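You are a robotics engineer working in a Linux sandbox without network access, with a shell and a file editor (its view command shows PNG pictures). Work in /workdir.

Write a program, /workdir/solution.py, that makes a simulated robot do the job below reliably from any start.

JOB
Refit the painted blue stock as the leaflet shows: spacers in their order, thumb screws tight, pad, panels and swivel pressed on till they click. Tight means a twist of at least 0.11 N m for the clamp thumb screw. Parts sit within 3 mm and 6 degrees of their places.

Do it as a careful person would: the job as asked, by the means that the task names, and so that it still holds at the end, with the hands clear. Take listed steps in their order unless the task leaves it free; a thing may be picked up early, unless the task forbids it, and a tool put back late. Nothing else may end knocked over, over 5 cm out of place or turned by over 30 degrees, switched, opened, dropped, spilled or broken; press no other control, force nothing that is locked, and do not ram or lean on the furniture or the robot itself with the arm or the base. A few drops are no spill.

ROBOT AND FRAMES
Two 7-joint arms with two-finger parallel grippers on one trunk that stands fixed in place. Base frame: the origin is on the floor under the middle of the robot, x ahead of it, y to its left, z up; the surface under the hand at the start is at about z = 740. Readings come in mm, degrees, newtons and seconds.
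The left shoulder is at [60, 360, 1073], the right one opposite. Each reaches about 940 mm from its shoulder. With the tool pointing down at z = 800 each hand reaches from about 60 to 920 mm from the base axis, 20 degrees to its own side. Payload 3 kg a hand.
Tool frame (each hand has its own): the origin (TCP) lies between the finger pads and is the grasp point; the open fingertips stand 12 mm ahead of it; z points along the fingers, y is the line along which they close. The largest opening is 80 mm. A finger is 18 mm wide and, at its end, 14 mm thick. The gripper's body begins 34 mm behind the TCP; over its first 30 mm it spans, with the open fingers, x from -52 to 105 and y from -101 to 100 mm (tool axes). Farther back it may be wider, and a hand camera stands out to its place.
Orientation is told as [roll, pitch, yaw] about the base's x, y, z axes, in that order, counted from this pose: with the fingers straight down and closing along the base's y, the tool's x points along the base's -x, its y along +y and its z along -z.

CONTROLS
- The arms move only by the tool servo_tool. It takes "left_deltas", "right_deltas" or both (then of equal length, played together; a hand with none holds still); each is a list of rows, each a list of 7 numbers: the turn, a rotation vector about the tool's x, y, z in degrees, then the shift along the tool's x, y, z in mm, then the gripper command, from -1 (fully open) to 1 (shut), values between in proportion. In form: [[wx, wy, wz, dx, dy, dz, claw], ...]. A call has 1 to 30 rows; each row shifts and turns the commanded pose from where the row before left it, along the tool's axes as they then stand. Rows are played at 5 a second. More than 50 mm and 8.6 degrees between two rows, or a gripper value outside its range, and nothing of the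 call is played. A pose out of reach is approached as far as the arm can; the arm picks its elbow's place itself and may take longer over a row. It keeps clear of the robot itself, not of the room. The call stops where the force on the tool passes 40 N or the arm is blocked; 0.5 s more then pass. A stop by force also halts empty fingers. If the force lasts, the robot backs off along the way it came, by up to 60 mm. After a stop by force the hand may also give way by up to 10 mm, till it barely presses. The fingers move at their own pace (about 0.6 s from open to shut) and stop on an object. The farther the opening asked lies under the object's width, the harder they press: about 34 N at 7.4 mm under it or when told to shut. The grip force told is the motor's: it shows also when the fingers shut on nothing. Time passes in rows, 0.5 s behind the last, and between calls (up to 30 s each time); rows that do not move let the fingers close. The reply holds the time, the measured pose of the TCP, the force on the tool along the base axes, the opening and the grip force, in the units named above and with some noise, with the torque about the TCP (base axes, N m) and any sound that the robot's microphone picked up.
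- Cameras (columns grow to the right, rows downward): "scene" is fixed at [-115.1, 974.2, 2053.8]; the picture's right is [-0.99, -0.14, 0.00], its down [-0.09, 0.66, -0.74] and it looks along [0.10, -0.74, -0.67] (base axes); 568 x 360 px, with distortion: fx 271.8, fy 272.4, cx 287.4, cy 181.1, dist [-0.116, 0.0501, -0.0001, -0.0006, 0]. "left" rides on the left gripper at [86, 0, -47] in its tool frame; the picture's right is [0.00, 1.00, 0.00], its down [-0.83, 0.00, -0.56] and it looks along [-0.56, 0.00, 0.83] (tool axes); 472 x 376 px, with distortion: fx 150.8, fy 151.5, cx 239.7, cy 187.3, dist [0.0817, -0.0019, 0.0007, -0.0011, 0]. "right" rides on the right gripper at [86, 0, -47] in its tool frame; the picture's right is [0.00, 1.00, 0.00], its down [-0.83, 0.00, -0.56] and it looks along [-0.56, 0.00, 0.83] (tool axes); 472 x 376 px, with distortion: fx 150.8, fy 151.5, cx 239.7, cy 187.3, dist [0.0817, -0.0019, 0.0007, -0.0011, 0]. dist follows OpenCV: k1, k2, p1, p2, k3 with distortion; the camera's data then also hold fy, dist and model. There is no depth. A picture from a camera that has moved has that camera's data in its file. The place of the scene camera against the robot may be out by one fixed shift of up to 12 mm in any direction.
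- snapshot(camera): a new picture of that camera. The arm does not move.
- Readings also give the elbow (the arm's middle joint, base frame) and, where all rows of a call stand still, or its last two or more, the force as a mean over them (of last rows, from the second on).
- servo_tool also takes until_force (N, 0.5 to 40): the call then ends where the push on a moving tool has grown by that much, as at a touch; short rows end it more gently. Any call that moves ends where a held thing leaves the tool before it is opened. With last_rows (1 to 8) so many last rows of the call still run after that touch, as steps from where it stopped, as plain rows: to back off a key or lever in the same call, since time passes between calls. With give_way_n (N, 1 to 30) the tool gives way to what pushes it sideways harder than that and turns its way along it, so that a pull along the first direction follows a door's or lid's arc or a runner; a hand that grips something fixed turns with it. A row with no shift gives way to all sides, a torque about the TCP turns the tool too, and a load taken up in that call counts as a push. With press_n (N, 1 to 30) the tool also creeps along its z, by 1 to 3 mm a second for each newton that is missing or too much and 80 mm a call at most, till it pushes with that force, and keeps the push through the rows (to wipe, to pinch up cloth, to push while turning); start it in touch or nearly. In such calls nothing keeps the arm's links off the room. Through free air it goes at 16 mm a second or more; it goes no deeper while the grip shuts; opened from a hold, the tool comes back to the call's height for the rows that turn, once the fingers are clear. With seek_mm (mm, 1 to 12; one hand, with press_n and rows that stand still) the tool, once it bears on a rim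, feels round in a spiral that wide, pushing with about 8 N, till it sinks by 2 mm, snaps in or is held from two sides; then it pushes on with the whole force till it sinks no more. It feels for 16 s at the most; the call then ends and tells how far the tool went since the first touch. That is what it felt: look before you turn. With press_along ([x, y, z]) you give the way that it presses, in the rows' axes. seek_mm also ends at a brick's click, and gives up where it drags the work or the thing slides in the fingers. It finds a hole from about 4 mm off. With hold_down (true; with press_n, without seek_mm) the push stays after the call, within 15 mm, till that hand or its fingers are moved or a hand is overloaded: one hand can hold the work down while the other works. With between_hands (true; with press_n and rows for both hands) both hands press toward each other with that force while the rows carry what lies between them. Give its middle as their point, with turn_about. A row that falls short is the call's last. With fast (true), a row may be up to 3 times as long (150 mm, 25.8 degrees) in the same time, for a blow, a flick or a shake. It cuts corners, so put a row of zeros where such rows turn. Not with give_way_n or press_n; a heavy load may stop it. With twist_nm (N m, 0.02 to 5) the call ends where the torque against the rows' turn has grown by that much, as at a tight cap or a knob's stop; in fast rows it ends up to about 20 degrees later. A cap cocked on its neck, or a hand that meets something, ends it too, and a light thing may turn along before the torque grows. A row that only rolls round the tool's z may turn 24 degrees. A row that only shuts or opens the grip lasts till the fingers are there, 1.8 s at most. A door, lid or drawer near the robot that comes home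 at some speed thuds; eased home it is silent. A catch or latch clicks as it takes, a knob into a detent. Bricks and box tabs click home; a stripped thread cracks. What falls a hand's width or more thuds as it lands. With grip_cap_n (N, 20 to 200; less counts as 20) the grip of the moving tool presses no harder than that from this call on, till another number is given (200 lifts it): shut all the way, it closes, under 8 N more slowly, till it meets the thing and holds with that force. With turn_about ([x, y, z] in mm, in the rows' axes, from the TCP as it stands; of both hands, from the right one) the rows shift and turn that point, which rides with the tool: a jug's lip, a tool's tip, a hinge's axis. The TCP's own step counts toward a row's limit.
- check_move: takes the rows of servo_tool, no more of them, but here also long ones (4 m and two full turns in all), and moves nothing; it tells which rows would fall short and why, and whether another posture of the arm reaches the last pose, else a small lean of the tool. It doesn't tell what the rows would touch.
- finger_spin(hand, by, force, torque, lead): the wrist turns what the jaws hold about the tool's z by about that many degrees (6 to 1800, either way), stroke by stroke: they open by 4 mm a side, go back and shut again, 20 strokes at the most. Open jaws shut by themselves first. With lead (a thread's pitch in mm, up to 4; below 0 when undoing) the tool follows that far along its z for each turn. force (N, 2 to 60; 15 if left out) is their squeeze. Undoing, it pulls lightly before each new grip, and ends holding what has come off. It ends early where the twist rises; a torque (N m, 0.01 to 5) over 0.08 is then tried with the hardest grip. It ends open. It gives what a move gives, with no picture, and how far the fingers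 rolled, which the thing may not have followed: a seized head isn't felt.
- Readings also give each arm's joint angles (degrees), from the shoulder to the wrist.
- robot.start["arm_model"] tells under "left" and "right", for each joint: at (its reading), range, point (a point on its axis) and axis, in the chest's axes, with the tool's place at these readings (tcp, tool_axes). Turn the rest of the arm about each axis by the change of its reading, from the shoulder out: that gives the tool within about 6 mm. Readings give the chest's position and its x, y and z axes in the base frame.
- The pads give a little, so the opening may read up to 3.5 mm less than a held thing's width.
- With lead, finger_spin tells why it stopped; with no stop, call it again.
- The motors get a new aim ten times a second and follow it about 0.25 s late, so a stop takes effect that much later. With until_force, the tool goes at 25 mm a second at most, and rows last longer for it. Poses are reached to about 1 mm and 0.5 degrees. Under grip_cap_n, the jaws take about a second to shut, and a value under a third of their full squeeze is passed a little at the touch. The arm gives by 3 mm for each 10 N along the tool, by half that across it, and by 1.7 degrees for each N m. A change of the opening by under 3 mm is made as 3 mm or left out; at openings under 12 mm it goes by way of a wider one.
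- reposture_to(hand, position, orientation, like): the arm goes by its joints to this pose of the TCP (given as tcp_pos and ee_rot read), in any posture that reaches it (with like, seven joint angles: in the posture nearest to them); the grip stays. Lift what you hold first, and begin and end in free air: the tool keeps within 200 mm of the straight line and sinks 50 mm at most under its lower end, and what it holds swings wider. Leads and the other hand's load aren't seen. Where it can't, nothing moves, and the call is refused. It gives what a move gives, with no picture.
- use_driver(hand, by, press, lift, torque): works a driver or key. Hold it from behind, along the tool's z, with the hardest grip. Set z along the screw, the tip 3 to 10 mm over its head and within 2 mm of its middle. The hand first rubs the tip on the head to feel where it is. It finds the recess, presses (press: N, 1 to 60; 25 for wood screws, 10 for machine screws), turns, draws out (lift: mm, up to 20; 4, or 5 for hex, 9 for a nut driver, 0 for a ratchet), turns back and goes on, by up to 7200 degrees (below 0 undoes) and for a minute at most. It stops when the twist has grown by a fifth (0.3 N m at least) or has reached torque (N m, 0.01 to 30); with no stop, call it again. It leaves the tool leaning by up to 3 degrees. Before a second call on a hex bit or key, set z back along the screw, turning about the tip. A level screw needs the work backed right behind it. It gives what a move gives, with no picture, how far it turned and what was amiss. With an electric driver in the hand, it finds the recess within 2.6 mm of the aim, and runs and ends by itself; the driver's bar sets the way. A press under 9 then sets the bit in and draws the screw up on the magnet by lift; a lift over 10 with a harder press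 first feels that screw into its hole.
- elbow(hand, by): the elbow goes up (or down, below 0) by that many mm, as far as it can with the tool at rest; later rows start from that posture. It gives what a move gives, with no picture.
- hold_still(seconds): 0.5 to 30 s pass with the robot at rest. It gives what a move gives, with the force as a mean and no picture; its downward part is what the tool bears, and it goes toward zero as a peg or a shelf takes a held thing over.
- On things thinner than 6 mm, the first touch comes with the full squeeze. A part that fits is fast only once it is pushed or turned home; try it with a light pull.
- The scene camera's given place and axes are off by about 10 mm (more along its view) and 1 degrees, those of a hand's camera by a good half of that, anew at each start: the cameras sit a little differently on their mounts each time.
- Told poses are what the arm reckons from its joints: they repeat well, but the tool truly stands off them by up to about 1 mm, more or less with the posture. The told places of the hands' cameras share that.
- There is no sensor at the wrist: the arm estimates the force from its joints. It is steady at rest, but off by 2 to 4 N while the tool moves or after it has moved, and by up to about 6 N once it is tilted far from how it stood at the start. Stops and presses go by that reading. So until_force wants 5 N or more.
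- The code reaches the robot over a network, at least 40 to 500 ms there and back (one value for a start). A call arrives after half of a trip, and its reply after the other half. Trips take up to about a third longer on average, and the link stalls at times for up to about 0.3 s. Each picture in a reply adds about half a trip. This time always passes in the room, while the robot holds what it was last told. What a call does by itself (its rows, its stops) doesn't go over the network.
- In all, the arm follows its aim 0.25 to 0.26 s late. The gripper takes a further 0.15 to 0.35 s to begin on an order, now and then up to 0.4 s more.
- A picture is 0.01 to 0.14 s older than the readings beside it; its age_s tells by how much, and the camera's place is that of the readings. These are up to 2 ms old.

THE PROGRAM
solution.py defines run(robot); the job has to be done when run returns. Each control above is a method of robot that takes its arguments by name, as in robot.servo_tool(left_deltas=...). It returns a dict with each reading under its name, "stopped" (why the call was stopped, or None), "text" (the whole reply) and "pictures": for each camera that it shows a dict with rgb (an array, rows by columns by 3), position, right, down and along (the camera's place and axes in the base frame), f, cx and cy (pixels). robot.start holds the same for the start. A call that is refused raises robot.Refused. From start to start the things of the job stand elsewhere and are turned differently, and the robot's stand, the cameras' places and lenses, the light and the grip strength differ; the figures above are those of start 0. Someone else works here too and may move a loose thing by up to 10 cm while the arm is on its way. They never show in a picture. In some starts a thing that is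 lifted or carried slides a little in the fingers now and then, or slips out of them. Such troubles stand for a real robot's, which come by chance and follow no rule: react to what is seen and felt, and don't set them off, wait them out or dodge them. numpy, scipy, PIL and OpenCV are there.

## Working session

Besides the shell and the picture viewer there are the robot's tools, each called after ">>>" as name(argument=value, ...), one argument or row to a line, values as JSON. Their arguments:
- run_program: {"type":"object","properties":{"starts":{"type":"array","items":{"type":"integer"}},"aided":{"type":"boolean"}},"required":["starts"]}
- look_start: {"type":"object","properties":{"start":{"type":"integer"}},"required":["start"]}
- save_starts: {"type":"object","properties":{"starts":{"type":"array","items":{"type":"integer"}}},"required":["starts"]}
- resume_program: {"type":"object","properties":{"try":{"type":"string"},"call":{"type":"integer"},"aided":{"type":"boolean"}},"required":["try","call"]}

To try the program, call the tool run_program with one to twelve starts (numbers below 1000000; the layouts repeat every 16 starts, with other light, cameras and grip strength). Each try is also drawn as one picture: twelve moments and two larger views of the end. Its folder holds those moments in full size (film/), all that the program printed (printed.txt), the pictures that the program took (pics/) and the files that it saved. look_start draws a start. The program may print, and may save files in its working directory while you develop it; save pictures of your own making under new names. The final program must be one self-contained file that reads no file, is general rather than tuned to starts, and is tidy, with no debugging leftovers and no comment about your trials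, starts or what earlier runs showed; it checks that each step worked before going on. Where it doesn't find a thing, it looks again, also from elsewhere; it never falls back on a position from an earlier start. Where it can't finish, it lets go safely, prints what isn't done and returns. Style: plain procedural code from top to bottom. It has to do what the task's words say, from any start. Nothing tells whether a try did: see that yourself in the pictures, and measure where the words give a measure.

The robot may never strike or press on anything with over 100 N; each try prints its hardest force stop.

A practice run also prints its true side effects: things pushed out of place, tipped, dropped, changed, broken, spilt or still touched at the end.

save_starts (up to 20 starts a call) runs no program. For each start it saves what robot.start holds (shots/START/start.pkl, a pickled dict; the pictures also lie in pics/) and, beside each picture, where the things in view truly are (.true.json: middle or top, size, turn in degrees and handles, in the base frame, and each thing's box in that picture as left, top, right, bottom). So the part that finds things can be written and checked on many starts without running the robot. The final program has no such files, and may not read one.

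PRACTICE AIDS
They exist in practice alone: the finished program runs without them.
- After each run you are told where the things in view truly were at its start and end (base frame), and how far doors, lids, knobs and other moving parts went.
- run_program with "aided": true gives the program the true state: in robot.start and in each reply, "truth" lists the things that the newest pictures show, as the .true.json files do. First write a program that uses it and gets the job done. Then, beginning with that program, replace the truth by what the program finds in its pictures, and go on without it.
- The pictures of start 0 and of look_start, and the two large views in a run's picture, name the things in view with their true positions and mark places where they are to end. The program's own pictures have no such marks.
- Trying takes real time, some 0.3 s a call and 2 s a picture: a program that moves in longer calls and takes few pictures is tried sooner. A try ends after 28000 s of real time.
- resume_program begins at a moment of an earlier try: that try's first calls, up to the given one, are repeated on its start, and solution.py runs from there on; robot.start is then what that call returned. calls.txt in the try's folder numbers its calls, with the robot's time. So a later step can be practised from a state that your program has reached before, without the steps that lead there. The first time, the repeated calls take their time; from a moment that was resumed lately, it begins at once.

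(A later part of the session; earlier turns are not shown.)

```bash
cd /workdir; cat src/c_vision.py src/d_shapes.py
```

```text
# ---------------------------------------------------------------- pictures and silhouette fitting

def view_of(picture, camera, **more):
    """Bundles a picture with what is needed to project into it."""
    u, _, vt = np.linalg.svd(np.array([picture["right"], picture["down"], picture["along"]], float).T)
    return dict(camera=camera, told=(np.array(picture["position"], float), u @ vt), maps={},
                rgb=cv2.GaussianBlur(np.asarray(picture["rgb"], np.float32), (0, 0), 0.6), dist=picture["dist"],
                f=vec(picture["f"], picture["fy"]), middle=vec(picture["cx"], picture["cy"]), **more)


def snap(hand):
    picture = S["robot"].snapshot(camera=hand)["pictures"][hand]
    return view_of(picture, hand, tool=tool(hand), jaws=opening(hand))


def eye(view, change=0.0):
    """Pose of the camera with the correction of its mount."""
    mount = S["mount"][view["camera"]] + change
    return chain(view["told"], (mount[:3], turn(mount[3:])))


def pixels(view, local):
    """Pixel places of points given in the camera's axes."""
    flat = local[..., :2] / np.maximum(local[..., 2:], 1.0)
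    x, y = flat[..., 0], flat[..., 1]
    k1, k2, p1, p2 = view["dist"][:4]
    r2 = np.minimum(x * x + y * y, 6.0)
    gain = 1 + k1 * r2 + k2 * r2 * r2
    bent = [x * gain + 2 * p1 * x * y + p2 * (r2 + 2 * x * x), y * gain + p1 * (r2 + 2 * y * y) + 2 * p2 * x * y]
    return np.stack(bent, -1) * view["f"] + view["middle"]


def project(view, points):
    return pixels(view, at(inverse(eye(view)), points))


def sample(image, uv, outside=0.0):
    uv = np.clip(uv, -50, 2000).astype(np.float32).reshape(-1, uv.shape[-2], 2)
    return cv2.remap(image, uv, None, cv2.INTER_LINEAR, borderValue=outside)


def tint(view, weights):
    """One-channel picture in which a thing of this colour is bright."""
    if weights not in view["maps"]:
        view["maps"][weights] = view["rgb"] @ (weights / S["white"][view["camera"]]).astype(np.float32)
    return view["maps"][weights]


def along_edges(view, corners, seen_from, spacing=3.0):
    """Evenly spaced points on a closed polygon, with the edge that each lies on."""
    following = np.roll(corners, -1, 0)
    uv = np.clip(pixels(view, at(seen_from, corners)), -300, 800)
    ends = np.concatenate([[0], np.cumsum(np.linalg.norm(np.roll(uv, -1, 0) - uv, axis=1))])
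    steps = np.linspace(0, ends[-1], max(8, int(ends[-1] / spacing)), endpoint=False)
    edge = np.clip(np.searchsorted(ends, steps, "right") - 1, 0, len(corners) - 1)
    share = (steps - ends[edge]) / np.maximum(np.diff(ends)[edge], 1e-9)
    way = following[edge] - corners[edge]
    return corners[edge] + share[:, None] * way, way


def hull_of(view, piece, seen_from):
    """Points on the silhouette of a convex piece, with their edge directions."""
    local = at(seen_from, piece)
    flat = local[:, :2] / np.maximum(local[:, 2:], 1.0)
    order = cv2.convexHull(flat.astype(np.float32), returnPoints=False)[:, 0]
    return along_edges(view, piece[order], seen_from)


def paint(view, mask, pieces, pose):
    seen_from = chain(inverse(eye(view)), pose)
    for piece in pieces:
        if at(seen_from, piece)[:, 2].max() > 5:
            uv = pixels(view, at(seen_from, hull_of(view, piece, seen_from)[0]))
            cv2.fillPoly(mask, [np.round(np.clip(uv, -3000, 3000) * 8).astype(np.int32)], 1, shift=3)
    return mask


def covered(view, things=()):
    """Mask of what the hand's own fingers and the given (shape, pose) pairs hide."""
    if "fingers" not in view["maps"]:
        mask = np.zeros(view["rgb"].shape[:2], np.uint8)
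        if "tool" in view:
            paint(view, mask, finger_pieces(view["jaws"]), view["tool"])
            mask[GRIPPER_ROW:] = 1
        view["maps"]["fingers"] = mask
    mask = view["maps"]["fingers"].copy()
    for shape, pose in things:
        paint(view, mask, shape["pieces"], pose)
    return cv2.dilate(mask, np.ones((5, 5), np.uint8))


def contour(view, shape, pose, hidden):
    """Visible silhouette points in the shape's axes, their pixels and their outward normals."""
    seen_from = chain(inverse(eye(view)), pose)
    own = np.zeros_like(hidden)
    if "outline" in shape:
        points, ways = along_edges(view, shape["outline"], seen_from)
        sight = points - inverse(seen_from)[0]
        sight /= np.linalg.norm(sight, axis=1, keepdims=True)
        facing_away = (np.cross(Z, ways) * sight).sum(1) / np.linalg.norm(ways, axis=1) > 0.03
        points, ways = points[facing_away], ways[facing_away]
    else:
        points, ways = map(np.concatenate, zip(*(hull_of(view, piece, seen_from) for piece in shape["pieces"])))
        paint(view, own, shape["pieces"], pose)
    local = at(seen_from, points)
    uv = pixels(view, local)
    tangent = pixels(view, at(seen_from, points + 0.01 * ways)) - uv
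    normal = tangent[:, ::-1] * vec(1, -1) / np.maximum(np.linalg.norm(tangent, axis=1, keepdims=True), 1e-9)
    if not len(uv):
        return points, uv, normal
    free = (sample(hidden, uv + 2 * normal, 1)[0] + sample(hidden, uv - 2 * normal, 1)[0] == 0) & (local[:, 2] > 15)
    free &= sample(own, uv + 2 * normal)[0] == 0
    return points[free], uv[free], normal[free]


def find_edges(image, uv, normal, reach):
    """Offset and strength of the steepest fall of brightness along each normal."""
    steps = np.arange(-math.ceil(2 * reach) - 3, math.ceil(2 * reach) + 4) * 0.5
    line = uv[:, None] + steps[:, None] * normal[:, None]
    side = normal[:, None, ::-1] * vec(1, -1)
    profile = sum(sample(image, line + k * side, np.nan) for k in (-1, 0, 1)) / 3
    fall = np.nan_to_num(profile[:, :-4] - profile[:, 4:])
    steps, inner = steps[3:-3], fall[:, 1:-1]
    peak = (inner >= fall[:, :-2]) & (inner > fall[:, 2:])
    best = np.argmax(inner * peak * np.exp(-0.5 * (steps / reach) ** 2), axis=1)
    rows = np.arange(len(uv))
    before, top, after = (fall[rows, best + k] for k in range(3))
    fine = 0.25 * (before - after) / np.minimum(before - 2 * top + after, -1e-6)
    return steps[best] + np.clip(fine, -0.5, 0.5), np.maximum(top, 0) * peak[rows, best]


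def nudged(pose, change):
    return pose[0] + change[:3], turn(change[3:6]) @ pose[1]


def fit(shape, pose, views, play, reaches=(6, 4, 2.5, 1.5, 1.5), behind=(), mount_play=0.0):
    """Moves a shape until its silhouette lies on the edges in the views.

    play holds the expected errors of the pose (shift, then turn, along the base axes); with
    mount_play the camera's mount is corrected as well. Returns the pose and the share of the
    silhouette that found an edge.
    """
    play = np.concatenate([play, [0.3], mount_play * vec(1, 1, 1, 0.12, 0.12, 0.12)])
    loose = np.flatnonzero(play)
    total, support = np.zeros(13), 0.0
    masks = [covered(view, behind) for view in views]
    for reach in reaches:
        slopes, misses, weights = [], [], []
        for view, mask in zip(views, masks):
            points, uv, normal = contour(view, shape, pose, mask)
            if len(points) < 4:
                continue
            offset, strength = find_edges(tint(view, shape["tint"]), uv, normal, reach)
            local = at(inverse(eye(view)), at(pose, points))
            slope = np.stack([((pixels(view, local + 0.05 * axis) - uv) * normal).sum(1) for axis in (X, Y, Z)], 1) / 0.05
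            world = slope @ eye(view)[1].T
            slopes.append(np.hstack([world, np.radians(np.cross(points @ pose[1].T, world)), np.ones((len(uv), 1)),
                                     -slope, np.radians(np.cross(slope, local))]))
            misses.append(offset - total[6])
            weights.append(np.clip(strength / shape["contrast"], 0, 1) ** 2)
        if not slopes:
            return pose, 0.0
        slopes, misses, weights = np.vstack(slopes)[:, loose], np.concatenate(misses), np.concatenate(weights)
        change = np.zeros(13)
        for scale in (reach, reach / 2, reach / 4, reach / 4):
            trust = weights / (1 + ((misses - slopes @ change[loose]) / scale) ** 2)
            normal_matrix = slopes.T @ (slopes * trust[:, None]) + np.diag(play[loose] ** -2.0)
            change[loose] = np.linalg.solve(normal_matrix, slopes.T @ (trust * misses) - total[loose] / play[loose] ** 2)
        pose, total = nudged(pose, change), total + change
        if mount_play:
            S["mount"][views[0]["camera"]] = S["mount"][views[0]["camera"]] + change[7:]
        support = np.mean(np.sqrt(weights) * np.exp(-0.5 * ((misses - slopes @ change[loose]) / 0.7) ** 2))
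    return pose, support


# ---------------------------------------------------------------- shapes
# A part's axes are those of the stock once the part is seated. Its "tint" weighs the colour channels,
# each taken against the beige of the board, so that the part comes out bright.

def box(x, y, z):
    return np.array([(a, b, c) for a in x for b in y for c in z], float)


def slab(length, width, radius, layers):
    """Convex body over a rounded rectangle; layers are pairs of height and inset."""
    arc = np.radians(np.linspace(0, 90, 5))
    return np.vstack([np.c_[sx * (length / 2 - radius + (radius - inset) * np.cos(arc)),
                            sy * (width / 2 - radius + (radius - inset) * np.sin(arc)), np.full(5, z)]
                      for z, inset in layers for sx in (-1, 1) for sy in (-1, 1)])


def rod(start, end, radius):
    start, end = vec(*start), vec(*end)
    way = unit(end - start)
    across = unit(np.cross(way, X if abs(way[0]) < 0.7 else Y))
    ring = [radius * turn(way * angle) @ across for angle in range(0, 360, 24)]
    return np.vstack([start + ring, end + ring])


def prism(corners, low, high):
    return np.array([(x, y, z) for x, y in corners for z in (low, high)], float)


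def shape_of(pieces, tint, contrast=0.15, **more):
    return dict(pieces=pieces, tint=tint, contrast=contrast, points=np.vstack(pieces), **more)


TABLE, BOARD, AXIS, TOP = 740.0, 752.0, 785.0, 804.0
COOL, DARK = (-1.05, 0.0, 0.85), (-1.05, 0.0, 0.42)
ON_EDGE = turn(90 * X)

OUTLINE = np.array([
    (68.4, -166.7), (-64.9, -166.9), (-64.8, -142.2), (-45.1, -138.8), (-45.1, -10.5), (-61.6, -6.9), (-60.3, 30.3),
    (-56.1, 33.7), (-25.2, 29.6), (-7.4, 40.7), (-4.9, 48.9), (-6.4, 64.9), (-12.5, 70.9), (-46.4, 85.1),
    (-67.3, 114.5), (-68.5, 166.6), (-36.2, 166.4), (-33.3, 137.7), (-6.3, 123.5), (56.1, 128.0), (61.7, 123.4),
    (59.1, 68.7), (47.5, 41.8)])
BUTT, COMB, ROD_TIPS, ROD_MIDDLE = -167.5, -45.7, -205.0, 1.8
STOCK = shape_of(
    [prism(OUTLINE[list(corners)], -19, 19) for corners in
     ((0, 1, 2, 3), (0, 3, 4, 8, 9, 22), (4, 5, 6, 7, 8), (9, 10, 11, 12, 18, 19, 20, 21, 22), (12, 13, 14, 17, 18),
      (14, 15, 16, 17))] + [rod((ROD_MIDDLE + x, BUTT, 0), (ROD_MIDDLE + x, ROD_TIPS, 0), 3) for x in (-37.5, 37.5)],
    COOL, 0.25, outline=np.c_[OUTLINE, np.full(len(OUTLINE), 18.5)])

SPACER = [slab(134.2, 38.5, 15, ((-3.8, 0), (3.8, 0))) @ ON_EDGE]
PAD = [slab(133.8, 38.7, 14.5, ((-12.6, 3), (-8.6, 0), (12.6, 0))) @ ON_EDGE]
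CHEEK = [np.vstack([box((x,), (-59.5, 59.5), (-z, z)) for x, z in ((16, 17.7), (0, 17.7), (-12.3, 11.5), (-14.5, 2))]),
         rod((16, -39, 0), (63.3, -39, 0), 3.9), rod((16, 39, 0), (63.3, 39, 0), 3.9)]
SCREW = [slab(25.6, 25.6, 12.8, ((-5.8, 0), (3.8, 0), (5.8, 2))),
         rod((0, 0, -6), (0, 0, -14), 6.2), rod((0, 0, -14), (0, 0, -30.8), 2.7)]
CARBON = [slab(31.3, 109.5, 7.2, ((-3.2, 0), (1, 0), (3.2, 3.5)))]
RUBBER = [slab(58, 38, 12, ((-5.5, 0), (0.5, 0), (5.5, 4.5)))]
SWIVEL = [rod((0, 0, 5), (0, 0, 7.2), 7), rod((0, -14.5, 25), (0, 14.5, 25), 1.9)]
SPACERS = ("white spacer", "grey spacer", "orange spacer")
SCREWS = ("first thumb screw", "second thumb screw")
PARTS = {
    "white spacer": shape_of(SPACER, (-0.4, 0.0, 0.9), kind="plate", colour="white", width=8.0, home=(9, -407, 771.5)),
    "grey spacer": shape_of(SPACER, COOL, 0.1, kind="plate", colour="grey", width=8.0, home=(9, -302, 771.5)),
    "orange spacer": shape_of(SPACER, (1.05, -0.96, -0.25), kind="plate", colour="orange", width=8.0, home=(9, -354.5, 771.5)),
    "recoil pad": shape_of(PAD, DARK, kind="plate", colour="dark", width=26.0, home=(9, -460.5, 771.5)),
    "cheek rest": shape_of(CHEEK, COOL, kind="cheek", colour="blue", width=32.0),
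    "carbon panel": shape_of(CARBON, DARK, kind="carbon", colour="dark", width=32.0),
    "rubber panel": shape_of(RUBBER, DARK, kind="rubber", colour="dark", width=58.0),
    SCREWS[0]: shape_of(SCREW, DARK, kind="screw", colour="dark", width=26.5),
    SCREWS[1]: shape_of(SCREW, DARK, kind="screw", colour="dark", width=26.5),
    "swivel": shape_of(SWIVEL, COOL, 0.1, kind="swivel", colour="grey", width=4.0, home=(-157, 202.5, 779.5))}

WORK_BOARD = box((-200, 108), (-502, 356), (TABLE, BOARD))
SWIVEL_BLOCK = box((-172, -142), (182, 337), (BOARD, 772))
FIXTURES = [SWIVEL_BLOCK, box((-72, -21), (266, 288), (BOARD, 764)), box((43, 64), (227, 328), (BOARD, 764)),
            box((-111, -99), (-393, -291), (BOARD, 764))]
FIXTURES += [box((-36, 54), (y - 13, y + 13), (BOARD, 764)) for y in (-302, -354.5, -407)]
PEGS = [rod((x, y, BOARD), (x, y, 788), 7.5)
        for x, y in ((-70, 14), (-77, 152), (-53, 174), (34, 133), (70, 97), (73, -140))]
NEIGHBOUR = [box((14, 330), (376, 700), (TABLE, 753)), box((60, 330), (425, 700), (TABLE, 800)),
             box((200, 330), (385, 700), (TABLE, 920))]

GRIPPER_ROW = 335


def finger_pieces(jaws):
    """The fingers as the hand's camera sees them."""
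    tip = box((-9, 9), (0, 14), (-12, 12.5))
    link = np.vstack([box((-10, 10), (0, 17), (-8,)), box((-16, 16), (0, 45), (-35,))])
    return [(piece + Y * jaws / 2) * vec(1, side, 1) for piece in (tip, link) for side in (-1, 1)]


def skin(x, y, z, spacing):
    """Points on the faces of a box."""
    grids = [np.linspace(low, high, math.ceil((high - low) / spacing) + 1) for low, high in (x, y, z)]
    points = box(*grids)
    return points[(np.isin(points[:, 0], x) | np.isin(points[:, 1], y) | np.isin(points[:, 2], z))]


FINGER = np.vstack([skin((-9, 9), (0, 14), (-3, 12.5), 4.7), skin((-10, 10), (0, 21), (-15, -9), 7),
                    skin((-13, 13), (0, 33), (-35, -25), 9)])
HAND_BODY = np.vstack([skin((-31, 31), (-101, 101), (-70, -34), 10), skin((-54, -25), (-17, 17), (-80, -45), 10),
                       skin((31, 108), (-18, 18), (-83, -33), 10), skin((-45, 45), (-90, 50), (-230, -110), 25)])


def hand_points(jaws):
    finger = FINGER + Y * jaws / 2
    return np.vstack([finger, finger * vec(1, -1, 1), HAND_BODY - 1.5 * Z])
```

```bash
cd /workdir; cat src/e_scene.py; cat dev/base.py dev/dbg.py dev/t9.py
```

```text
# ---------------------------------------------------------------- finding things

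CELL = 2.0
CORNER = vec(-330, -660)
CELLS = (640, 390)
TABLE_FRONT, TABLE_END = -238.0, -575.0
LEAFLET_SLOPE = 1.38


def bench(p, R=np.eye(3)):
    """Pose in the base frame of a pose in the bench frame."""
    return chain(S["bench"], (np.asarray(p, float), R))


def on_bench(points):
    return at(inverse(S["bench"]), points)


def grid(height):
    rows, columns = np.indices(CELLS)
    return np.dstack([CORNER[0] + CELL * columns, CORNER[1] + CELL * rows, np.full(CELLS, height)])


def floor_under(p):
    x, y, _ = on_bench(p)
    low, high = WORK_BOARD.min(0), WORK_BOARD.max(0)
    return BOARD if low[0] < x < high[0] and low[1] < y < high[1] else TABLE


def likeness(view, colour):
    """How much each pixel looks like this colour, from 0 to 1."""
    if colour not in view["maps"]:
        red, green, blue = np.moveaxis(view["rgb"] / S["white"][view["camera"]], -1, 0)
        warmth = (red - blue) / (red + blue + 0.1)
        ramps = {"blue": [(-warmth - 0.15) / 0.15],
                 "dark": [(0.8 - red) / 0.2, (0.05 - warmth) / 0.08, (warmth + 0.45) / 0.1],
                 "grey": [(0.0 - warmth) / 0.06, (warmth + 0.4) / 0.1, (1.3 - red) / 0.2],
                 "white": [(blue - 1.05) / 0.2, (0.03 - warmth) / 0.05, (warmth + 0.3) / 0.1],
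                 "orange": [((red - green) / (red + green + 0.1) - 0.17) / 0.08]}[colour]
        view["maps"][colour] = np.prod(np.clip(ramps, 0, 1), axis=0).astype(np.float32)
    return view["maps"][colour]


def footprint(pieces, R, cell, size):
    """Top view of convex pieces turned by R, on a square of cells round their origin."""
    mask = np.zeros((2 * size + 1, 2 * size + 1), np.uint8)
    for piece in pieces:
        hull = cv2.convexHull(((piece @ R.T)[:, :2] / cell + size).astype(np.float32))
        cv2.fillConvexPoly(mask, np.round(hull * 8).astype(np.int32), 1, shift=3)
    return mask


def match(image, pieces, turns, cell):
    """For each cell, the best agreement of the image with a footprint, and the index of its turn."""
    size = int((np.linalg.norm(np.vstack(pieces), axis=1).max() + 16) / cell)
    scores = []
    for R in turns:
        inside = footprint(pieces, R, cell, size)
        distance = cv2.distanceTransform(1 - inside, cv2.DIST_L2, 3) * cell
        ring = (distance > 6) & (distance < 14)
        scores.append(cv2.filter2D(image, -1, (inside / inside.sum() - 0.8 * ring / ring.sum()).astype(np.float32),
                                   borderType=cv2.BORDER_CONSTANT))
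    return np.max(scores, 0), np.argmax(scores, 0)


def spot_stock(views):
    """Rough pose of the stock from pictures of the whole table, and how well it matched."""
    rows, columns = np.indices((330, 230))
    plane = np.dstack([200 + 4.0 * columns, -660 + 4.0 * rows, np.full(rows.shape, TOP - 8)])
    yaws = np.arange(-30, 31, 5)
    best = (0.0, None)
    for view in views:
        uv = project(view, plane)
        blue = sample(likeness(view, "blue"), uv) * (sample(covered(view), uv, 1) == 0)
        score, which = match(blue, STOCK["pieces"][:-2], [turn(yaw * Z) for yaw in yaws], 4.0)
        cell = np.unravel_index(score.argmax(), score.shape)
        if score[cell] > best[0]:
            best = score[cell], (vec(*plane[cell][:2], AXIS), turn(yaws[which[cell]] * Z))
    return best[1], best[0]


def board_colour(views):
    strip = box(np.arange(-195, -85, 5), np.arange(-490, 350, 5), (BOARD,))
    colours = []
    for view in views:
        uv = project(view, at(S["bench"], strip))
        colours.append(sample(view["rgb"], uv)[0][sample(covered(view), uv, 1)[0] == 0])
    return np.median(np.vstack(colours), axis=0)


def spot_leaflet(views):
    """For each row of the bench grid, where the foot of the leaning leaflet begins."""
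    plane = grid(TABLE)
    front = np.full(CELLS[0], np.inf)
    for view in views:
        uv = project(view, at(S["bench"], plane))
        paper = (sample(likeness(view, "white"), uv) > 0.3) & (sample(covered(view, standing()), uv, 1) == 0)
        paper &= (plane[..., 0] > 118) & (abs(plane[..., 1]) < 330) & (abs(plane[..., 1] - on_bench(eye(view)[0])[1]) < 260)
        paper = cv2.morphologyEx(paper.astype(np.uint8), cv2.MORPH_OPEN, np.ones((3, 3), np.uint8))
        _, labels, stats, _ = cv2.connectedComponentsWithStats(paper)
        paper = (stats[labels, cv2.CC_STAT_AREA] > 400) & (labels > 0)
        front = np.minimum(front, np.where(paper, plane[..., 0], np.inf).min(1))
    return minimum_filter1d(front, 15)


def standing(*left_out):
    """The stock, its pegs and all parts that lie somewhere, as (shape, pose) pairs."""
    parts = [(PARTS[name], pose) for name, pose in S["poses"].items() if name not in left_out]
    return [(STOCK, S["stock"]), (dict(pieces=PEGS), S["bench"]), *parts]


def resting_turns(kind):
    """Ways in which a part may lie: the turns to match from above, and the tilts to try with each."""
    if kind == "screw":
        return [np.eye(3)], [turn(yaw * Z) @ turn(80 * Y) for yaw in range(0, 360, 30)]
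    tilts = {"cheek": [(0, 0, 0), (0, 0, 180)], "plate": [(0, 0, 0)], "swivel": [(0, 0, 0)],
             "carbon": [(a, b, 0) for a in (-10, 0, 10) for b in (-22, 0, 22)],
             "rubber": [(a, b, 0) for a in (-22, 0, 22) for b in (-18, 0, 18)]}[kind]
    return [turn(yaw * Z) for yaw in range(0, 180, 10)], [turn(vec(*tilt)) for tilt in tilts]


def candidates(name, views, count):
    """Likely poses of a part, from matching its footprint with each picture laid onto the bench."""
    shape = PARTS[name]
    turns, _ = resting_turns(shape["kind"])
    plane = grid(765.0)
    bare = (plane[..., 0] > TABLE_FRONT) & (plane[..., 1] > TABLE_END) & (plane[..., 0] < S["leaflet"][:, None] + 5)
    bare &= (plane[..., 1] < 480) & ((plane[..., 1] < 415) | (plane[..., 0] < 50))
    found = []
    for view in views:
        camera = on_bench(eye(view)[0])
        uv = project(view, at(S["bench"], plane))
        steep = np.linalg.norm(plane - camera, axis=2) < 1.6 * (camera[2] - 765) + 40
        image = sample(likeness(view, shape["colour"]), uv) * (sample(covered(view, standing(name)), uv, 1) == 0)
        score, which = match((image * bare).astype(np.float32), shape["pieces"][:1], turns, CELL)
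        for cell in np.argwhere((score > 0.3) & (score == cv2.dilate(score, np.ones((15, 15), np.uint8))) & steep):
            ray = plane[tuple(cell)] - camera
            height = floor_under(at(S["bench"], camera + ray)) + (19 if shape["kind"] in ("cheek", "plate") else 15)
            found.append((score[tuple(cell)], bench(camera + ray * (height - camera[2]) / ray[2], turns[which[tuple(cell)]])))
    poses = []
    for _, pose in sorted(found, key=lambda entry: -entry[0]):
        if all(np.linalg.norm(pose[0] - known[0]) > 15 for known in poses):
            poses.append(pose)
    return poses[:count]


def agreement(shape, pose, views, behind):
    """Share of the silhouette that has the part's colour, less what spills over round it."""
    inside, around = [], []
    for view in views:
        mask = paint(view, np.zeros(view["rgb"].shape[:2], np.uint8), shape["pieces"][:1], pose)
        whole = paint(view, mask.copy(), shape["pieces"][1:], pose)
        free, colour = covered(view, behind) == 0, likeness(view, shape["colour"])
        ring = cv2.dilate(whole, np.ones((9, 9), np.uint8)) > cv2.dilate(whole, np.ones((5, 5), np.uint8))
        inside.append(colour[free & (mask > 0)])
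        around.append(colour[free & ring])
    inside, around = np.concatenate(inside), np.concatenate(around)
    return inside.mean() - 0.7 * around.mean() if min(len(inside), len(around)) > 20 else 0.0


def best_fit(name, guesses, views):
    """Fits a part from each guess. Returns the best pose and its score."""
    shape, behind = PARTS[name], standing(name)
    play = vec(6, 6, 5, 15, 15, 15) if "home" not in shape else vec(6, 6, 1, 0.7, 0.7, 5)
    near = sorted(views, key=lambda view: np.linalg.norm(eye(view)[0] - guesses[0][0]))[:3]
    rough = [fit(shape, guess, near, play, (7, 5, 4, 2.5), behind) for guess in guesses]
    rough.sort(key=lambda result: -result[1])
    fine = [fit(shape, pose, near, play, (3, 2, 1.5), behind) for pose, _ in rough[:3]]
    return max(((pose, support * agreement(shape, pose, near, behind)) for pose, support in fine), key=lambda r: r[1])


def recognise(name, views, count=3):
    """The best pose for a part anywhere in these pictures, and its score."""
    tilts = resting_turns(PARTS[name]["kind"])[1]
    results = [best_fit(name, [(p, R @ tilt) for tilt in tilts], views) for p, R in candidates(name, views, count)]
    return max(results, key=lambda result: result[1], default=(None, 0.0))
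import pickle, glob, sys, time
from PIL import Image, ImageDraw
for f in ('a_head', 'b_motion', 'c_vision', 'd_shapes', 'e_scene'):
    exec(open('/workdir/src/%s.py' % f).read())
np.set_printoptions(suppress=True, precision=2, linewidth=200)
RUNS = {int(d.split('start')[-1]): d for d in sorted(glob.glob('/workdir/runs/03[34]_start*'))}
def lv(f):
    p = pickle.load(open(f, 'rb'))
    return view_of(p, p['hand'], tool=p['tool'], jaws=p['w'], truth=p['truth'], raw=p['rgb'], name=f.split('/')[-1][:-4])
def lvs(s, pat): return [lv(f) for f in sorted(glob.glob(RUNS[s] + '/' + pat + '.pkl'))]
def tr(v, name):
    t = v['truth'] or []
    if isinstance(t, dict): t = t['things']
    return [x for x in t if name in x['name']]
def fresh():
    S['mount'] = {c: np.zeros(6) for c in ('left', 'right', 'scene')}; S['white'] = {c: vec(136, 125, 110) for c in ('left', 'right', 'scene')}
fresh()
def overlay(v, things, scale=3, crop=None, mask=None, g=0.7):
    im = Image.fromarray((255 * (v['raw'] / 255.) ** g).astype(np.uint8)); im = im.resize((im.width * scale, im.height * scale), Image.BICUBIC)
    d = ImageDraw.Draw(im); m = covered(v) if mask is None else mask; alluv = []
    for shape, pose in things:
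        p, uv, n = contour(v, shape, pose, m)
        alluv += list(uv)
        for (u, w) in (uv + 0.5) * scale - 0.5: d.rectangle([u - .5, w - .5, u + .5, w + .5], fill=(255, 255, 0))
    if crop:
        c = ((np.min(alluv, 0) + np.max(alluv, 0)) / 2 if alluv else vec(236, 188)) * scale
        im = im.crop((int(c[0] - crop[0] / 2), int(c[1] - crop[1] / 2), int(c[0] + crop[0] / 2), int(c[1] + crop[1] / 2)))
    return im
def sheet(ims, cols, out='/workdir/v/a.png', labels=None):
    w, h = max(i.width for i in ims), max(i.height for i in ims)
    W = Image.new('RGB', (w * cols, h * ((len(ims) + cols - 1) // cols)))
    for i, im in enumerate(ims):
        W.paste(im, (i % cols * w, i // cols * h))
        if labels: ImageDraw.Draw(W).text((i % cols * w + 3, i // cols * h + 3), str(labels[i]), fill=(0, 255, 0))
    W.save(out)
def flat(vs, o, u, w, a0, a1, b0, b1, res=0.25, grid=10, g=0.6, mode='median'):
    o, u, w = map(np.array, (o, u, w))
    a, b = np.meshgrid(np.arange(a0, a1, res), np.arange(b0, b1, res)); P = o + a[..., None] * u + b[..., None] * w
    ims = []
    for v in vs:
        uv = project(v, P).astype(np.float32)
        im = cv2.remap(v['raw'], uv, None, cv2.INTER_CUBIC).astype(float); im[sample(covered(v), uv, 1) > 0] = np.nan; ims.append(im)
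    return ims
def gridim(im, a0, a1, b0, b1, res, grid=10, g=0.6):
    im = Image.fromarray((255 * (np.nan_to_num(im).clip(0, 255) / 255.) ** g).astype(np.uint8)); d = ImageDraw.Draw(im)
    A = range(-(-a0 // grid) * grid, a1 + 1, grid)
    for b in range(-(-b0 // grid) * grid, b1 + 1, grid):
        d.text((0, (b - b0) / res - 5), str(b), fill=(255, 255, 0))
        for a in A:
            x, y = (a - a0) / res, (b - b0) / res; d.line([x - 1, y, x + 1, y], fill=(255, 0, 0)); d.line([x, y - 1, x, y + 1], fill=(255, 0, 0))
    for a in A: d.text(((a - a0) / res - 8, 0), str(a), fill=(255, 255, 0))
    return im

CAL = pickle.load(open('/workdir/dev/cal2.pkl', 'rb'))[1]
def setup(s):
    fresh()
    for h in HANDS: S['mount'][h] = CAL[s, h][0]
    S['stock'] = CAL[s, 'left'][1]
    S['bench'] = (S['stock'][0] * vec(1, 1, 0), turn(heading(S['stock'][1][:, 0]) * Z))
    for h in HANDS: S['white'][h] = board_colour(lvs(s, 'over_%s*' % h))
    S['poses'] = {n: bench(p['home'], turn(90 * Z) if n == 'swivel' else np.eye(3)) for n, p in PARTS.items() if 'home' in p}


import pickle, time
np.set_printoptions(suppress=True, precision=1, linewidth=200)
def truth(r, name):
    t = r.get('truth') or []
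    if isinstance(t, dict): t = t['things']
    return [x for x in t if name in x['name']]
def start_up(robot):
    S.update(robot=robot, reply=robot.start, command={}, aim={})
    if 'left_tcp_pos' not in robot.start: call('hold_still', seconds=0.5)
    S['jaws'] = {h: opening(h) if S['reply'][h + '_grasp_force'] < 5 else 0 for h in HANDS}
    for h in HANDS: take_pose_as_aim(h)
def keep(h, name):
    r = S['robot'].snapshot(camera=h)
    d = dict(r['pictures'][h]); d.update(truth=r.get('truth'), hand=h, tool=tool(h), w=opening(h), joints=S['reply'][h + '_joint angles'])
    pickle.dump(d, open(name + '.pkl', 'wb'))
    return r
exec(open('/workdir/dev/base.py').read())
ims = []
for s in sorted(RUNS):
    fresh(); st = pickle.load(open(RUNS[s] + '/start.pkl', 'rb')); S['reply'] = st
    vs = [view_of(st['pictures'][c], c, **({} if c == 'scene' else dict(tool=tool(c), jaws=80))) for c in ('scene', 'left', 'right')]
    out = []
    for v in vs:
        pose, sc = spot_stock([v]); out.append('%.2f %s' % (sc, (pose[0] - CAL[s, 'left'][1][0])[:2].round()))
    setup(s); t0 = time.time()
    vs = lvs(s, 'over_*') + lvs(s, 'cal_*[t][46]')
    S['leaflet'] = spot_leaflet(vs)
    T = {}
    for v in vs + lvs(s, 'screw*') :
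        for n in ('cheek', 'carbon', 'rubber', 'screw'):
            for t in tr(v, n): T.setdefault(n, []).append(np.array(t['centre']))
    for n in ('cheek rest', 'carbon panel', 'rubber panel', *SCREWS):
        pose, sc = recognise(n, vs)
        if pose is None: out.append(n[:6] + ' NONE'); continue
        S['poses'][n] = pose; P = PARTS[n]['points']
        c = at(pose, (P.min(0) + P.max(0)) / 2)
        out.append('%s %.2f e%.0f' % (n[:6], sc, min(np.linalg.norm((c - t)[:2]) for t in T[PARTS[n]['kind']])))
    pose, sc = recognise(SCREWS[0], vs) if False else (None, 0)
    S['poses']['x'] = S['poses'][SCREWS[1]]; PARTS['x'] = PARTS[SCREWS[1]]
    fp = [recognise(SCREWS[1], vs)[1]]
    print(s, ' | '.join(out), 'false %.2f' % fp[0], 'leaf', S['leaflet'][[180, 330, 430]], '%.1fs' % (time.time() - t0))
    if len(ims) < 16:
        v = lvs(s, 'over_left1')[0]; ims += [Image.fromarray(v['raw']), Image.fromarray((np.dstack([likeness(v, c) for c in ('white', 'dark', 'blue')]) * 255).astype(np.uint8))] if s % 3 == 1 else []
sheet(ims[:8], 4)
```

```bash
cd /workdir; cat dev/collect.py; cat dev/e10.py; cat dev/lay.py; python3 dev/lay.py
```

```text
CAM = vec(86, 0, -47); LOOK = vec(-0.562, 0, 0.827)
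def view(h, target, dist, R, name, zmin=860):
    p = target - R @ (CAM + dist * LOOK)
    if p[2] < zmin: p = p - R @ LOOK * (zmin - p[2]) / -(R @ LOOK)[2]
    if not wrist_allows(h, (p, R)) or not reachable(h, [(p, R)]):
        print('no reach', name); return
    travel(h, p, R, 80, height=max(zmin, 880))
    move(h, p, rest=1)
    r = keep(h, name)
    return r
def run(robot):
    start_up(robot)
    B = S['B'] = np.array(truth(robot.start, 'work board')[0]['centre']) * vec(1, 1, 0)
    park = lambda h: travel(h, B + [-120, SIDE[h] * 350, 1000], upright(), 80)
    known = {}
    def note(r):
        if not r: return
        for n in ('cheek', 'carbon', 'rubber', 'swivel'):
            for t in truth(r, n): known[n] = np.array(t['centre'])
        s = truth(r, 'screw')
        if len(s) == 2: known['screw0'], known['screw1'] = np.array(s[0]['centre']), np.array(s[1]['centre'])
    note(robot.start)
    pickle.dump(robot.start, open('start.pkl', 'wb'))
    for h in HANDS:
        s = SIDE[h]
        park(other(h))
        T = B + [46, 60 if s > 0 else -20, 804]
        for i, (yaw, roll, pitch, d) in enumerate(((60, 0, 0, 210), (0, 0, 0, 210), (0, 0, -25, 200), (0, -25, 0, 170), (-60, 0, 15, 190), (-120, 0, 0, 210), (-180, 0, -45, 210))):
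            note(view(h, T, d, upright(s * yaw, s * roll, pitch), 'cal_%s%d' % (h, i)))
        for i, (x, y) in enumerate(((0, 80), (0, 230), (0, 380)) if s > 0 else ((0, -120), (0, -320))):
            note(view(h, B + [x + 40, y, 752], 230, upright(0, 0, 15), 'over_%s%d' % (h, i)))
        if s > 0: view(h, B + [300, 20, 860], 260, upright(0, 0, -20), 'leaflet', 900)
        for n in (('screw0', 'screw1', 'carbon', 'rubber', 'swivel') if s > 0 else ('cheek', 'rack')):
            known['rack'] = B + [55, -310, 775]
            offs = ((-70, 0), (0, 55), (0, -55)) if n != 'rack' else ((-60, -78), (-60, -24), (-60, 28), (-60, 80))
            for i, (dx, dy) in enumerate(offs):
                R = upright(0, 0, -10 if known[n][0] - B[0] > 120 else 0)
                p = known[n] * vec(1, 1, 0) + vec(dx, dy, 892) - R @ CAM
                if not reachable(h, [(p, R)], 845):
                    print('no reach', n); continue
                travel(h, p, R, 80, height=845 if i else 880)
                move(h, p, rest=1)
                note(keep(h, '%s_%d' % (n, i)))
def goto2(pl, pr, n=2, size=3):
    for i in range(n):
        el, er = pl - pose('left')[0], pr - pose('right')[0]
        if i and max(np.abs(el).max(), np.abs(er).max()) < 0.4: break
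        both(el, er, size, 2)
def run(robot):
    B = begin(robot, [630, 70, 0])
    h, o = 'right', 'left'
    pad = V(685, -317.3, 771.5)
    RL, RR = ori(0, -12, 0), rot(X, 25) @ ori(0, 4, 0)
    move(o, B + [-40, 150, 900], RL, w=0)
    move(h, pose(h)[0] + [0, 0, 30], ori())
    move(h, pad + [0, 0, 90], ori(), w=44)
    D = 18
    fine(h, pad + [0, 0, D])
    grip(h, 0)
    step(h, [0, 0, 20], 5); step(h, [0, 0, 50])
    pad = V(676, -60 - 13 - 8, 771.5)
    move(h, pad + [0, 0, D + 60]); fine(h, pad + [0, 0, D + 2]); step(h, [0, 0, -2])
    step(h, [0, 0, 0], w=32, tail=3)
    step(h, [0, 0, 60])
    tell(h, 'pad', 'butt stock', save='pad0')
    pr = pad + [67.5, -2, 0] - RR @ V(9, 0, 7)
    pl = pad + [-67.5, -2, -2] - RL @ V(-9, 0, 12.5)
    move(h, pr + [4, 0, 70], RR, w=0); fine(h, pr + [4, 0, 0])
    move(o, pl + [-4, 0, 90]); fine(o, pl + [-4, 0, 0])
    L0, R0 = pose(o)[0], pose(h)[0]
    yz = V(0, 1, 1)
    for i in range(5):
        both([2.8, 0, 0] + (L0 - pose(o)[0]) * yz * 1.2, [-2.8, 0, 0] + (R0 - pose(h)[0]) * yz * 1.2, 1, 2)
    tell(h, 'pad', save='pad2'); snap(o, 'pad3')
    L1, R1 = pose(o)[0], pose(h)[0]
    dx = pr[0] + 0.3 - R1[0]
    def place(d):
        for i in range(4):
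            el, er = L1 + d - pose(o)[0], R1 + d - pose(h)[0]
            el[0] = er[0] = (el[0] + er[0]) / 2
            if i and max(np.abs(el).max(), np.abs(er).max()) < 0.45: break
            both(el, er, 3, 2)
    place(V(dx, 3, 13.4))
    tell(h, 'pad', save='pad4'); snap(o, 'pad4l')
    place(V(dx, 4, 13.4))
    for i in range(9):
        both([0, 2.5, 0], [0, 2.5, 0], 1, 2)
        if force(h)[1] + force(o)[1] < -14: break
    tell(h, 'pad', 'butt stock', save='pad5'); snap(o, 'pad5l')
    both([-16, -2, 0], [16, -2, 0], 2, 2)
    tell(h, 'pad', 'butt stock', save='pad6')
    resync(o); resync(h); step(o, [-15, 0, 70]); move(o, B + [-20, 90, 880], ori())
    move(o, B + [40, 90, 822])
    touch(o, [0, 0, -10], 5)
    press(o, -Z, 25, hold_down=True)
    step(h, [0, 0, 60])
    RP = rot(X, 25) @ ori()
    tip = lambda p: V(*p) - RP @ V(0, 13.8, 12.5)
    move(h, tip([676, -100, 840]), RP); move(h, tip([676, -100, 785]))
    touch(h, [0, 30, 0], 8)
    tell(h, 'pad', 'work board', 'butt stock')
    for f in (10, 14, 18, 22, 26, 30):
        press(h, Y, f)
        tell(h, 'pad', 'work board', 'butt stock')
    step(h, [0, -25, 0]); step(h, [0, 0, 80])
    resync(o)
    step(o, [0, 0, 60])
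    tell(h, 'pad', 'work board', 'butt stock', save='pad7')
import json,numpy as np
def things(s):
    th={}
    for c in ('left','right','scene'):
        d=json.load(open(f'shots/{s}/pics/000_{c}.true.json'))
        for t in d['things']: th[(t['name'],tuple(t['centre']))]=t
    return list(th.values())
if __name__=='__main__':
  for s in range(16):
    T=things(s); B=np.array([t for t in T if t['name']=='beige work board'][0]['centre'])*[1,1,0]
    f=lambda n:' '.join('(%d,%d,%d y%d t%d)'%(*(np.array(t['centre'])-B),t['yaw'],t['tilt']) for t in T if n in t['name'])
    print(s,B[:2],'leaf',f('leaflet'),'cheek',f('cheek'),'scr',f('screw'),'car',f('carbon'),'rub',f('rubber'))
0 [630.  20.] leaf  cheek (-117,-419,771 y156 t0) scr (-63,433,765 y56 t90) (-102,109,765 y-60 t90) car (115,350,764 y167 t6) rub (-46,326,763 y107 t25)
1 [530. 120.] leaf (283,16,873 y-89 t0) cheek (-113,-164,771 y140 t0) scr (-172,122,749 y-129 t67) (-56,-6,765 y-51 t90) car (107,382,764 y-179 t0) rub (-86,219,762 y69 t0)
2 [580.  70.] leaf  cheek (-114,-305,771 y93 t0) scr (159,208,765 y-77 t90) (-121,122,765 y-54 t90) car (100,350,764 y-90 t0) rub (37,322,762 y-178 t25)
3 [580. -30.] leaf  cheek (-122,-375,771 y-170 t0) scr (186,216,749 y-37 t67) (-103,84,766 y89 t90) car (175,130,748 y-87 t29) rub (-17,397,762 y-144 t0)
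4 [530. 120.] leaf (314,-12,873 y-87 t0) cheek (-117,-119,771 y151 t0) scr (-17,302,766 y-32 t90) (-29,382,766 y-54 t90) car (168,328,755 y47 t23) rub (-161,166,756 y52 t28)
5 [630.  70.] leaf  cheek (-107,-73,771 y88 t0) scr (-138,429,766 y-131 t90) (-57,314,762 y-104 t66) car (67,285,760 y167 t0) rub (165,252,750 y-1 t25)
6 [580. 120.] leaf  cheek (-115,-116,771 y-140 t0) scr (33,290,765 y114 t90) (-121,163,765 y-36 t90) car (160,310,755 y-118 t23) rub (-168,338,750 y168 t25)
7 [630.  20.] leaf  cheek (-91,29,771 y92 t0) scr (137,269,765 y-115 t90) (-127,204,765 y75 t90) car (139,360,757 y-49 t15) rub (-71,387,762 y-12 t0)
8 [480. 120.] leaf (325,59,873 y-101 t0) cheek (-113,-169,771 y85 t0) scr (-109,238,765 y-6 t90) (-144,94,765 y-55 t90) car (57,382,764 y-140 t0) rub (-159,158,756 y91 t23)
9 [630. -30.] leaf  cheek (-127,-249,771 y-100 t0) scr (17,443,753 y-7 t90) (-160,65,754 y132 t93) car (150,310,755 y31 t15) rub (-148,423,757 y-21 t20)
10 [630.  70.] leaf  cheek (-125,-112,771 y41 t0) scr (-153,405,765 y-105 t90) (-51,36,765 y53 t90) car (159,331,755 y-163 t11) rub (-76,182,762 y21 t0)
11 [530. -30.] leaf  cheek (-98,-406,771 y103 t0) scr (-4,277,765 y147 t90) (-49,373,761 y156 t67) car (-115,174,760 y-77 t0) rub (132,349,763 y-47 t25)
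12 [580.  70.] leaf (331,-22,873 y-93 t0) cheek (-110,-98,771 y66 t0) scr (-45,281,766 y-147 t90) (-72,188,766 y-112 t90) car (163,361,755 y129 t23) rub (52,333,762 y132 t0)
13 [580.  70.] leaf (338,-40,873 y-88 t0) cheek (-111,-408,771 y114 t0) scr (36,379,765 y-62 t90) (-63,88,765 y10 t90) car (149,365,756 y-177 t12) rub (-98,188,762 y125 t0)
14 [530. -30.] leaf (312,-19,873 y-89 t0) cheek (-111,52,771 y163 t0) scr (1,298,765 y119 t90) (160,371,765 y-45 t90) car (100,350,764 y-90 t0) rub (-34,386,762 y88 t0)
15 [580.  20.] leaf (328,-3,873 y-84 t0) cheek (-100,-11,771 y118 t0) scr (12,280,766 y-168 t90) (-76,328,766 y-15 t90) car (166,356,755 y41 t23) rub (-96,142,762 y160 t0)
```

View /workdir/start0/pics/000_left.png

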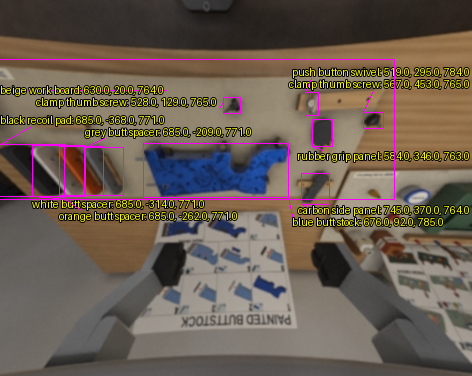

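```bash
cd /workdir; cat dev/e11.py dev/e12.py dev/e13.py dev/e14.py | cut -c1-220
```

```text
def run(robot):
    B = begin(robot, [630, 70, 0])
    h, o = 'right', 'left'
    move(o, B + [-60, 330, 1000], ori())
    c = V(523, -3, 771); a = math.radians(88)
    n = V(-math.sin(a), math.cos(a), 0)
    g = c - 23.5 * n + [0, 0, 4]
    yaw = -92
    move(h, V(560, -100, 950), ori(), w=50)
    move(h, g + [0, 0, 80], ori(0, 0, yaw))
    tell(h, 'cheek', 'butt stock', save='c0')
    fine(h, g)
    grip(h, 0)
    tell(h, 'cheek', save='c1')
    step(h, [0, 0, 20], 5); step(h, [0, 0, 60])
    tell(h, 'cheek', save='c2')
    T = V(676, 143, 0) - [46, 72.5, 0]
    mouth = T + [0.3, -3.35, 785]
    p = mouth - [63 + 6, 0, -4]
    move(h, p + [0, 0, 60], ori(0, 0, 0)); move(h, p + [0, 0, 60], ori(0, 0, 90))
    fine(h, p)
    tell(h, 'cheek', 'butt stock', save='c3')
    print(S['last']['right_joint angles'])
    for off in ((0, 0), (1, 0), (-1, 0), (0, 1), (0, -1), (2, 0), (-2, 0), (0, 2), (0, -2), (3, 0), (-3, 0)):
        print('OFF', off)
        fine(h, p + [2, off[0], off[1]])
        touch(h, [12, 0, 0], 6)
        tell(h, 'cheek', 'butt stock')
        move(h, p + [0, off[0], off[1]], step=3)
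def run(robot):
    B = begin(robot, [630, 70, 0])
    h, o = 'right', 'left'
    move(o, B + [-60, 330, 1000], ori())
    c = V(523, -3, 771); a = math.radians(88)
    n = V(-math.sin(a), math.cos(a), 0)
    g = c - 23.5 * n + [0, 0, 4]
    yaw = -92
    move(h, V(560, -100, 950), ori(), w=50)
    move(h, g + [0, 0, 80], ori(0, 0, yaw))
    tell(h, 'cheek', 'butt stock', save='c0')
    fine(h, g)
    grip(h, 0)
    tell(h, 'cheek', save='c1')
    step(h, [0, 0, 20], 5); step(h, [0, 0, 60])
    tell(h, 'cheek', save='c2')
    T = V(676, 143, 0) - [46, 72.5, 0]
    mouth = T + [0.3, -3.35, 785]
    p = mouth - [63 + 6, 0, -4]
    move(h, p + [0, 0, 60], ori(0, 0, 0)); move(h, p + [0, 0, 60], ori(0, 0, 90))
    fine(h, p)
    tell(h, 'cheek', 'butt stock', save='c3')
    print(S['last']['right_joint angles'])
    fine(h, p + [2, 0, 0])
    touch(h, [12, 0, 0], 6)
    touch(h, [40, 0, 0], 6, 3)
    tell(h, 'cheek', 'butt stock', save='c4')
    step(h, [-3, 0, 0], w=36, tail=3)
    step(h, [0, 0, 50], 10)
    tell(h, 'cheek', 'butt stock', save='c5')
    RP = rot(Y, -20) @ ori(0, 0, 90)
    q = mouth + [-65, 0, -1] - RP @ V(0, -13.8, 12.5)
    print(q - B, RP @ V(0, -13.8, 12.5))
    move(h, q + [0, 0, 50], RP, w=0); fine(h, q)
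    touch(h, [50, 0, 0], 9, 3)
    tell(h, 'cheek', 'butt stock', 'work board', save='c6')
    press(h, X, 13)
    tell(h, 'cheek', 'butt stock', 'work board')
    step(h, [-15, 0, 0]); step(h, [0, 0, 80])
    tell(h, 'cheek', 'butt stock', 'work board', save='c7')
    move(h, B + [-100, -250, 900], ori(0, 0, 90))
    h, o = 'left', 'right'
    az = math.radians(118); d = V(math.cos(az) * math.cos(0.42), math.sin(az) * math.cos(0.42), -math.sin(0.42))
    k = V(573, 384, 762) - 12.5 * d
    move(h, k + [0, 0, 120], ori(0, 0, -90), w=40); move(h, k + [0, 0, 80], ori(0, 0, 118))
    print(S['last']['left_joint angles'])
    tell(h, 'screw', save='s0')
    fine(h, k + [0, 0, 1])
    grip(h, 0)
    tell(h, 'screw', save='s1')
    step(h, [0, 0, 20], 5); step(h, [0, 0, 100])
    tell(h, 'screw', save='s2')
    RI = rot(Y, -66) @ ori(0, 0, 180)
    hole = V(677, 143, 0) - [46, 72.5, 0] + [19.3, 35.8, 804]
    print(check(h, (hole + [-30, 100, 120], RI), (hole + [0, 0, 31 + 5], RI)))
    move(h, hole + [-30, 100, 120], RI)
    move(h, hole + [0, 0, 70], RI)
    print(S['last']['left_joint angles'])
    tell(h, 'screw', 'butt stock', save='s3')
    fine(h, hole + [0, 0, 36], RI)
    tell(h, 'screw', 'butt stock', save='s4')
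    move(o, hole + [-10, -200, 70], rot(X, 15) @ ori(0, 0, 90), w=80)
    tell(o, 'screw', save='s5')
def near(r, name, p):
    return min(thing(name, r), key=lambda t: np.linalg.norm(np.array(t['centre']) - p))
def stockpt(r, x, y, z):
    t = thing('butt stock', r)[0]
    return np.array(t['centre']) + rot(Z, t['yaw'] + 90) @ V(x - 46, y - 72.5, z - 785)
def run(robot):
    B = begin(robot, [630, 70, 0])
    h, o = 'left', 'right'
    r = tell(h, 'screw', 'butt stock')
    hole = stockpt(r, 19.3, 35.8, 804)
    s = np.array(near(r, 'screw', hole)['centre'])
    p = pose(h)[0] + (hole - s) * [1, 1, 0]
    print(p - B)
    for off in ((0, 0), (1.2, 0), (-1.2, 0), (0, 1.2), (0, -1.2)):
        fine(h, p + [*off, 0])
        touch(h, [0, 0, -18], 5)
        tell(h, 'screw', 'butt stock')
        if pose(h)[0][2] < p[2] - 5.5: break
        step(h, [0, 0, 4])
    snap(o, 's6')
    step(h, [0, 0, 0], w=40, tail=4)
    tell(h, 'screw', 'butt stock', save='s7')
    step(h, [-20, 0, 30], 5)
    tell(h, 'screw', 'butt stock', save='s8'); snap(o, 's9')
    step(h, [0, 0, 80])
    move(h, hole + [0, 0, 120], ori(0, 0, 180)); move(h, hole + [0, 0, 120], ori(0, 0, -90))
    r = tell(h, 'screw', 'butt stock', save='s10')
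    print(S['last']['left_joint angles'])
    s = np.array(near(r, 'screw', hole)['centre'])
    fine(h, V(hole[0], hole[1], s[2] + 12.5 + 4))
    tell(h, 'screw', 'butt stock', save='s11')
    for i in range(4):
        r = note(robot.finger_spin(hand=h, by=720, lead=0.8, force=15, torque=0.2))
        print(r['stopped'], pose(h)[0] - B, r['left_ee_rot'], r['left_grip_width'], r['left_moment'], r['time_s'])
        tell(h, 'screw', 'butt stock')
        if r['stopped']: break
def hop(h, p, drop, depth, name, offs=((0, 0), (1.2, 0), (-1.2, 0), (0, 1.2), (0, -1.2), (1.2, 1.2), (-1.2, 1.2), (1.2, -1.2), (-1.2, -1.2)), R=None):
    for off in offs:
        fine(h, p + [*off, 0], R)
        touch(h, [0, 0, -drop], 5)
        tell(h, name, 'butt stock')
        if pose(h)[0][2] < p[2] - depth: return True
        step(h, [0, 0, 4])
def clickdown(h, name):
    for f in (8, 12, 16, 20, 24, 28, 32):
        r = press(h, -Z, min(f, 30))
        tell(h, name)
        if 'heard' in r['text']: break
def run(robot):
    B = begin(robot, [630, 70, 0])
    h, o = 'left', 'right'
    move(o, B + [-100, -350, 950], ori())
    c = V(697, 355, 760)
    move(h, c + [0, 0, 120], ori(0, 0, -13), w=42)
    tell(h, 'carbon', save='p0')
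    g = V(697, 355, 760 + 12.5 - 2)
    move(h, g + [0, 0, 15]); fine(h, g, until_force=10)
    grip(h, 0); tell(h, 'carbon', save='p1')
    step(h, [0, 0, 20], 5); step(h, [0, 0, 80])
    move(h, B + [69.5, 23.6, 860], ori(0, 0, -90))
    r = tell(h, 'carbon', 'butt stock', save='p2')
    s = np.array(thing('carbon', r)[0]['centre'])
    p = pose(h)[0] + stockpt(r, 69.55, 23.65, 804 + 8.5 + 3) - s
    hop(h, p, 14, 5.5, 'carbon')
    snap(h, 'p3')
    step(h, [0, 0, 0], w=42, tail=3); step(h, [0, 0, 25]); tell(h, 'carbon', save='p4')
    step(h, [0, 0, 0], w=0, tail=4)
    touch(h, [0, 0, -30], 6)
    clickdown(h, 'carbon')
    step(h, [0, 0, 70]); tell(h, 'carbon', save='p5')
    c = V(519, 345, 784)
    move(h, c + [0, 0, 100], ori(), w=26)
    fine(h, c + [0, 0, 4])
    grip(h, 0); tell(h, 'swivel', save='p6')
    step(h, [0, 0, 20], 5); step(h, [0, 0, 60])
    move(h, B + [77.6, -74, 860], ori(0, 0, -90))
    r = tell(h, 'swivel', 'butt stock', save='p7')
    print(S['last']['left_joint angles'])
    s = np.array(thing('swivel', r)[0]['centre'])
    p = pose(h)[0] + stockpt(r, 77.6, -74, 804 + 20.5 + 3) - s
    hop(h, p, 14, 5.5, 'swivel')
    clickdown(h, 'swivel')
    snap(h, 'p8')
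    step(h, [0, 0, 10], w=30, tail=3); step(h, [0, 0, 70]); tell(h, 'swivel')
    c = V(795, 322, 750)
    R = ori(0, 0, 0)
    move(h, c + [0, 0, 120], R, w=70)
    move(h, c + [0, 0, 30]); fine(h, c + [1, 0, 10], until_force=10)
    grip(h, 0); tell(h, 'rubber', save='p9')
    step(h, [0, 0, 20], 5); step(h, [0, 0, 80])
    for pitch in (25, -25):
        move(h, B + [69.5, 170, 880], ori(0, 0, -90) @ rot(Y, pitch))
        r = tell(h, 'rubber', 'butt stock', save='p10')
        if thing('rubber', r)[0]['tilt'] < 10: break
    s = np.array(thing('rubber', r)[0]['centre'])
    p = pose(h)[0] + stockpt(r, 69.65, 170.1, 804 + 10 + 3) - s
    hop(h, p, 14, 5, 'rubber')
    step(h, [0, 0, 0], w=70, tail=3); step(h, [0, 0, 35]); tell(h, 'rubber', save='p11')
    move(h, stockpt(r, 69.65, 170.1, 845), ori(0, 0, -90), w=0, tail=4)
    touch(h, [0, 0, -30], 6)
    clickdown(h, 'rubber')
    step(h, [0, 0, 70]); tell(h, 'rubber', 'carbon', 'swivel', 'butt stock', save='p12')
```

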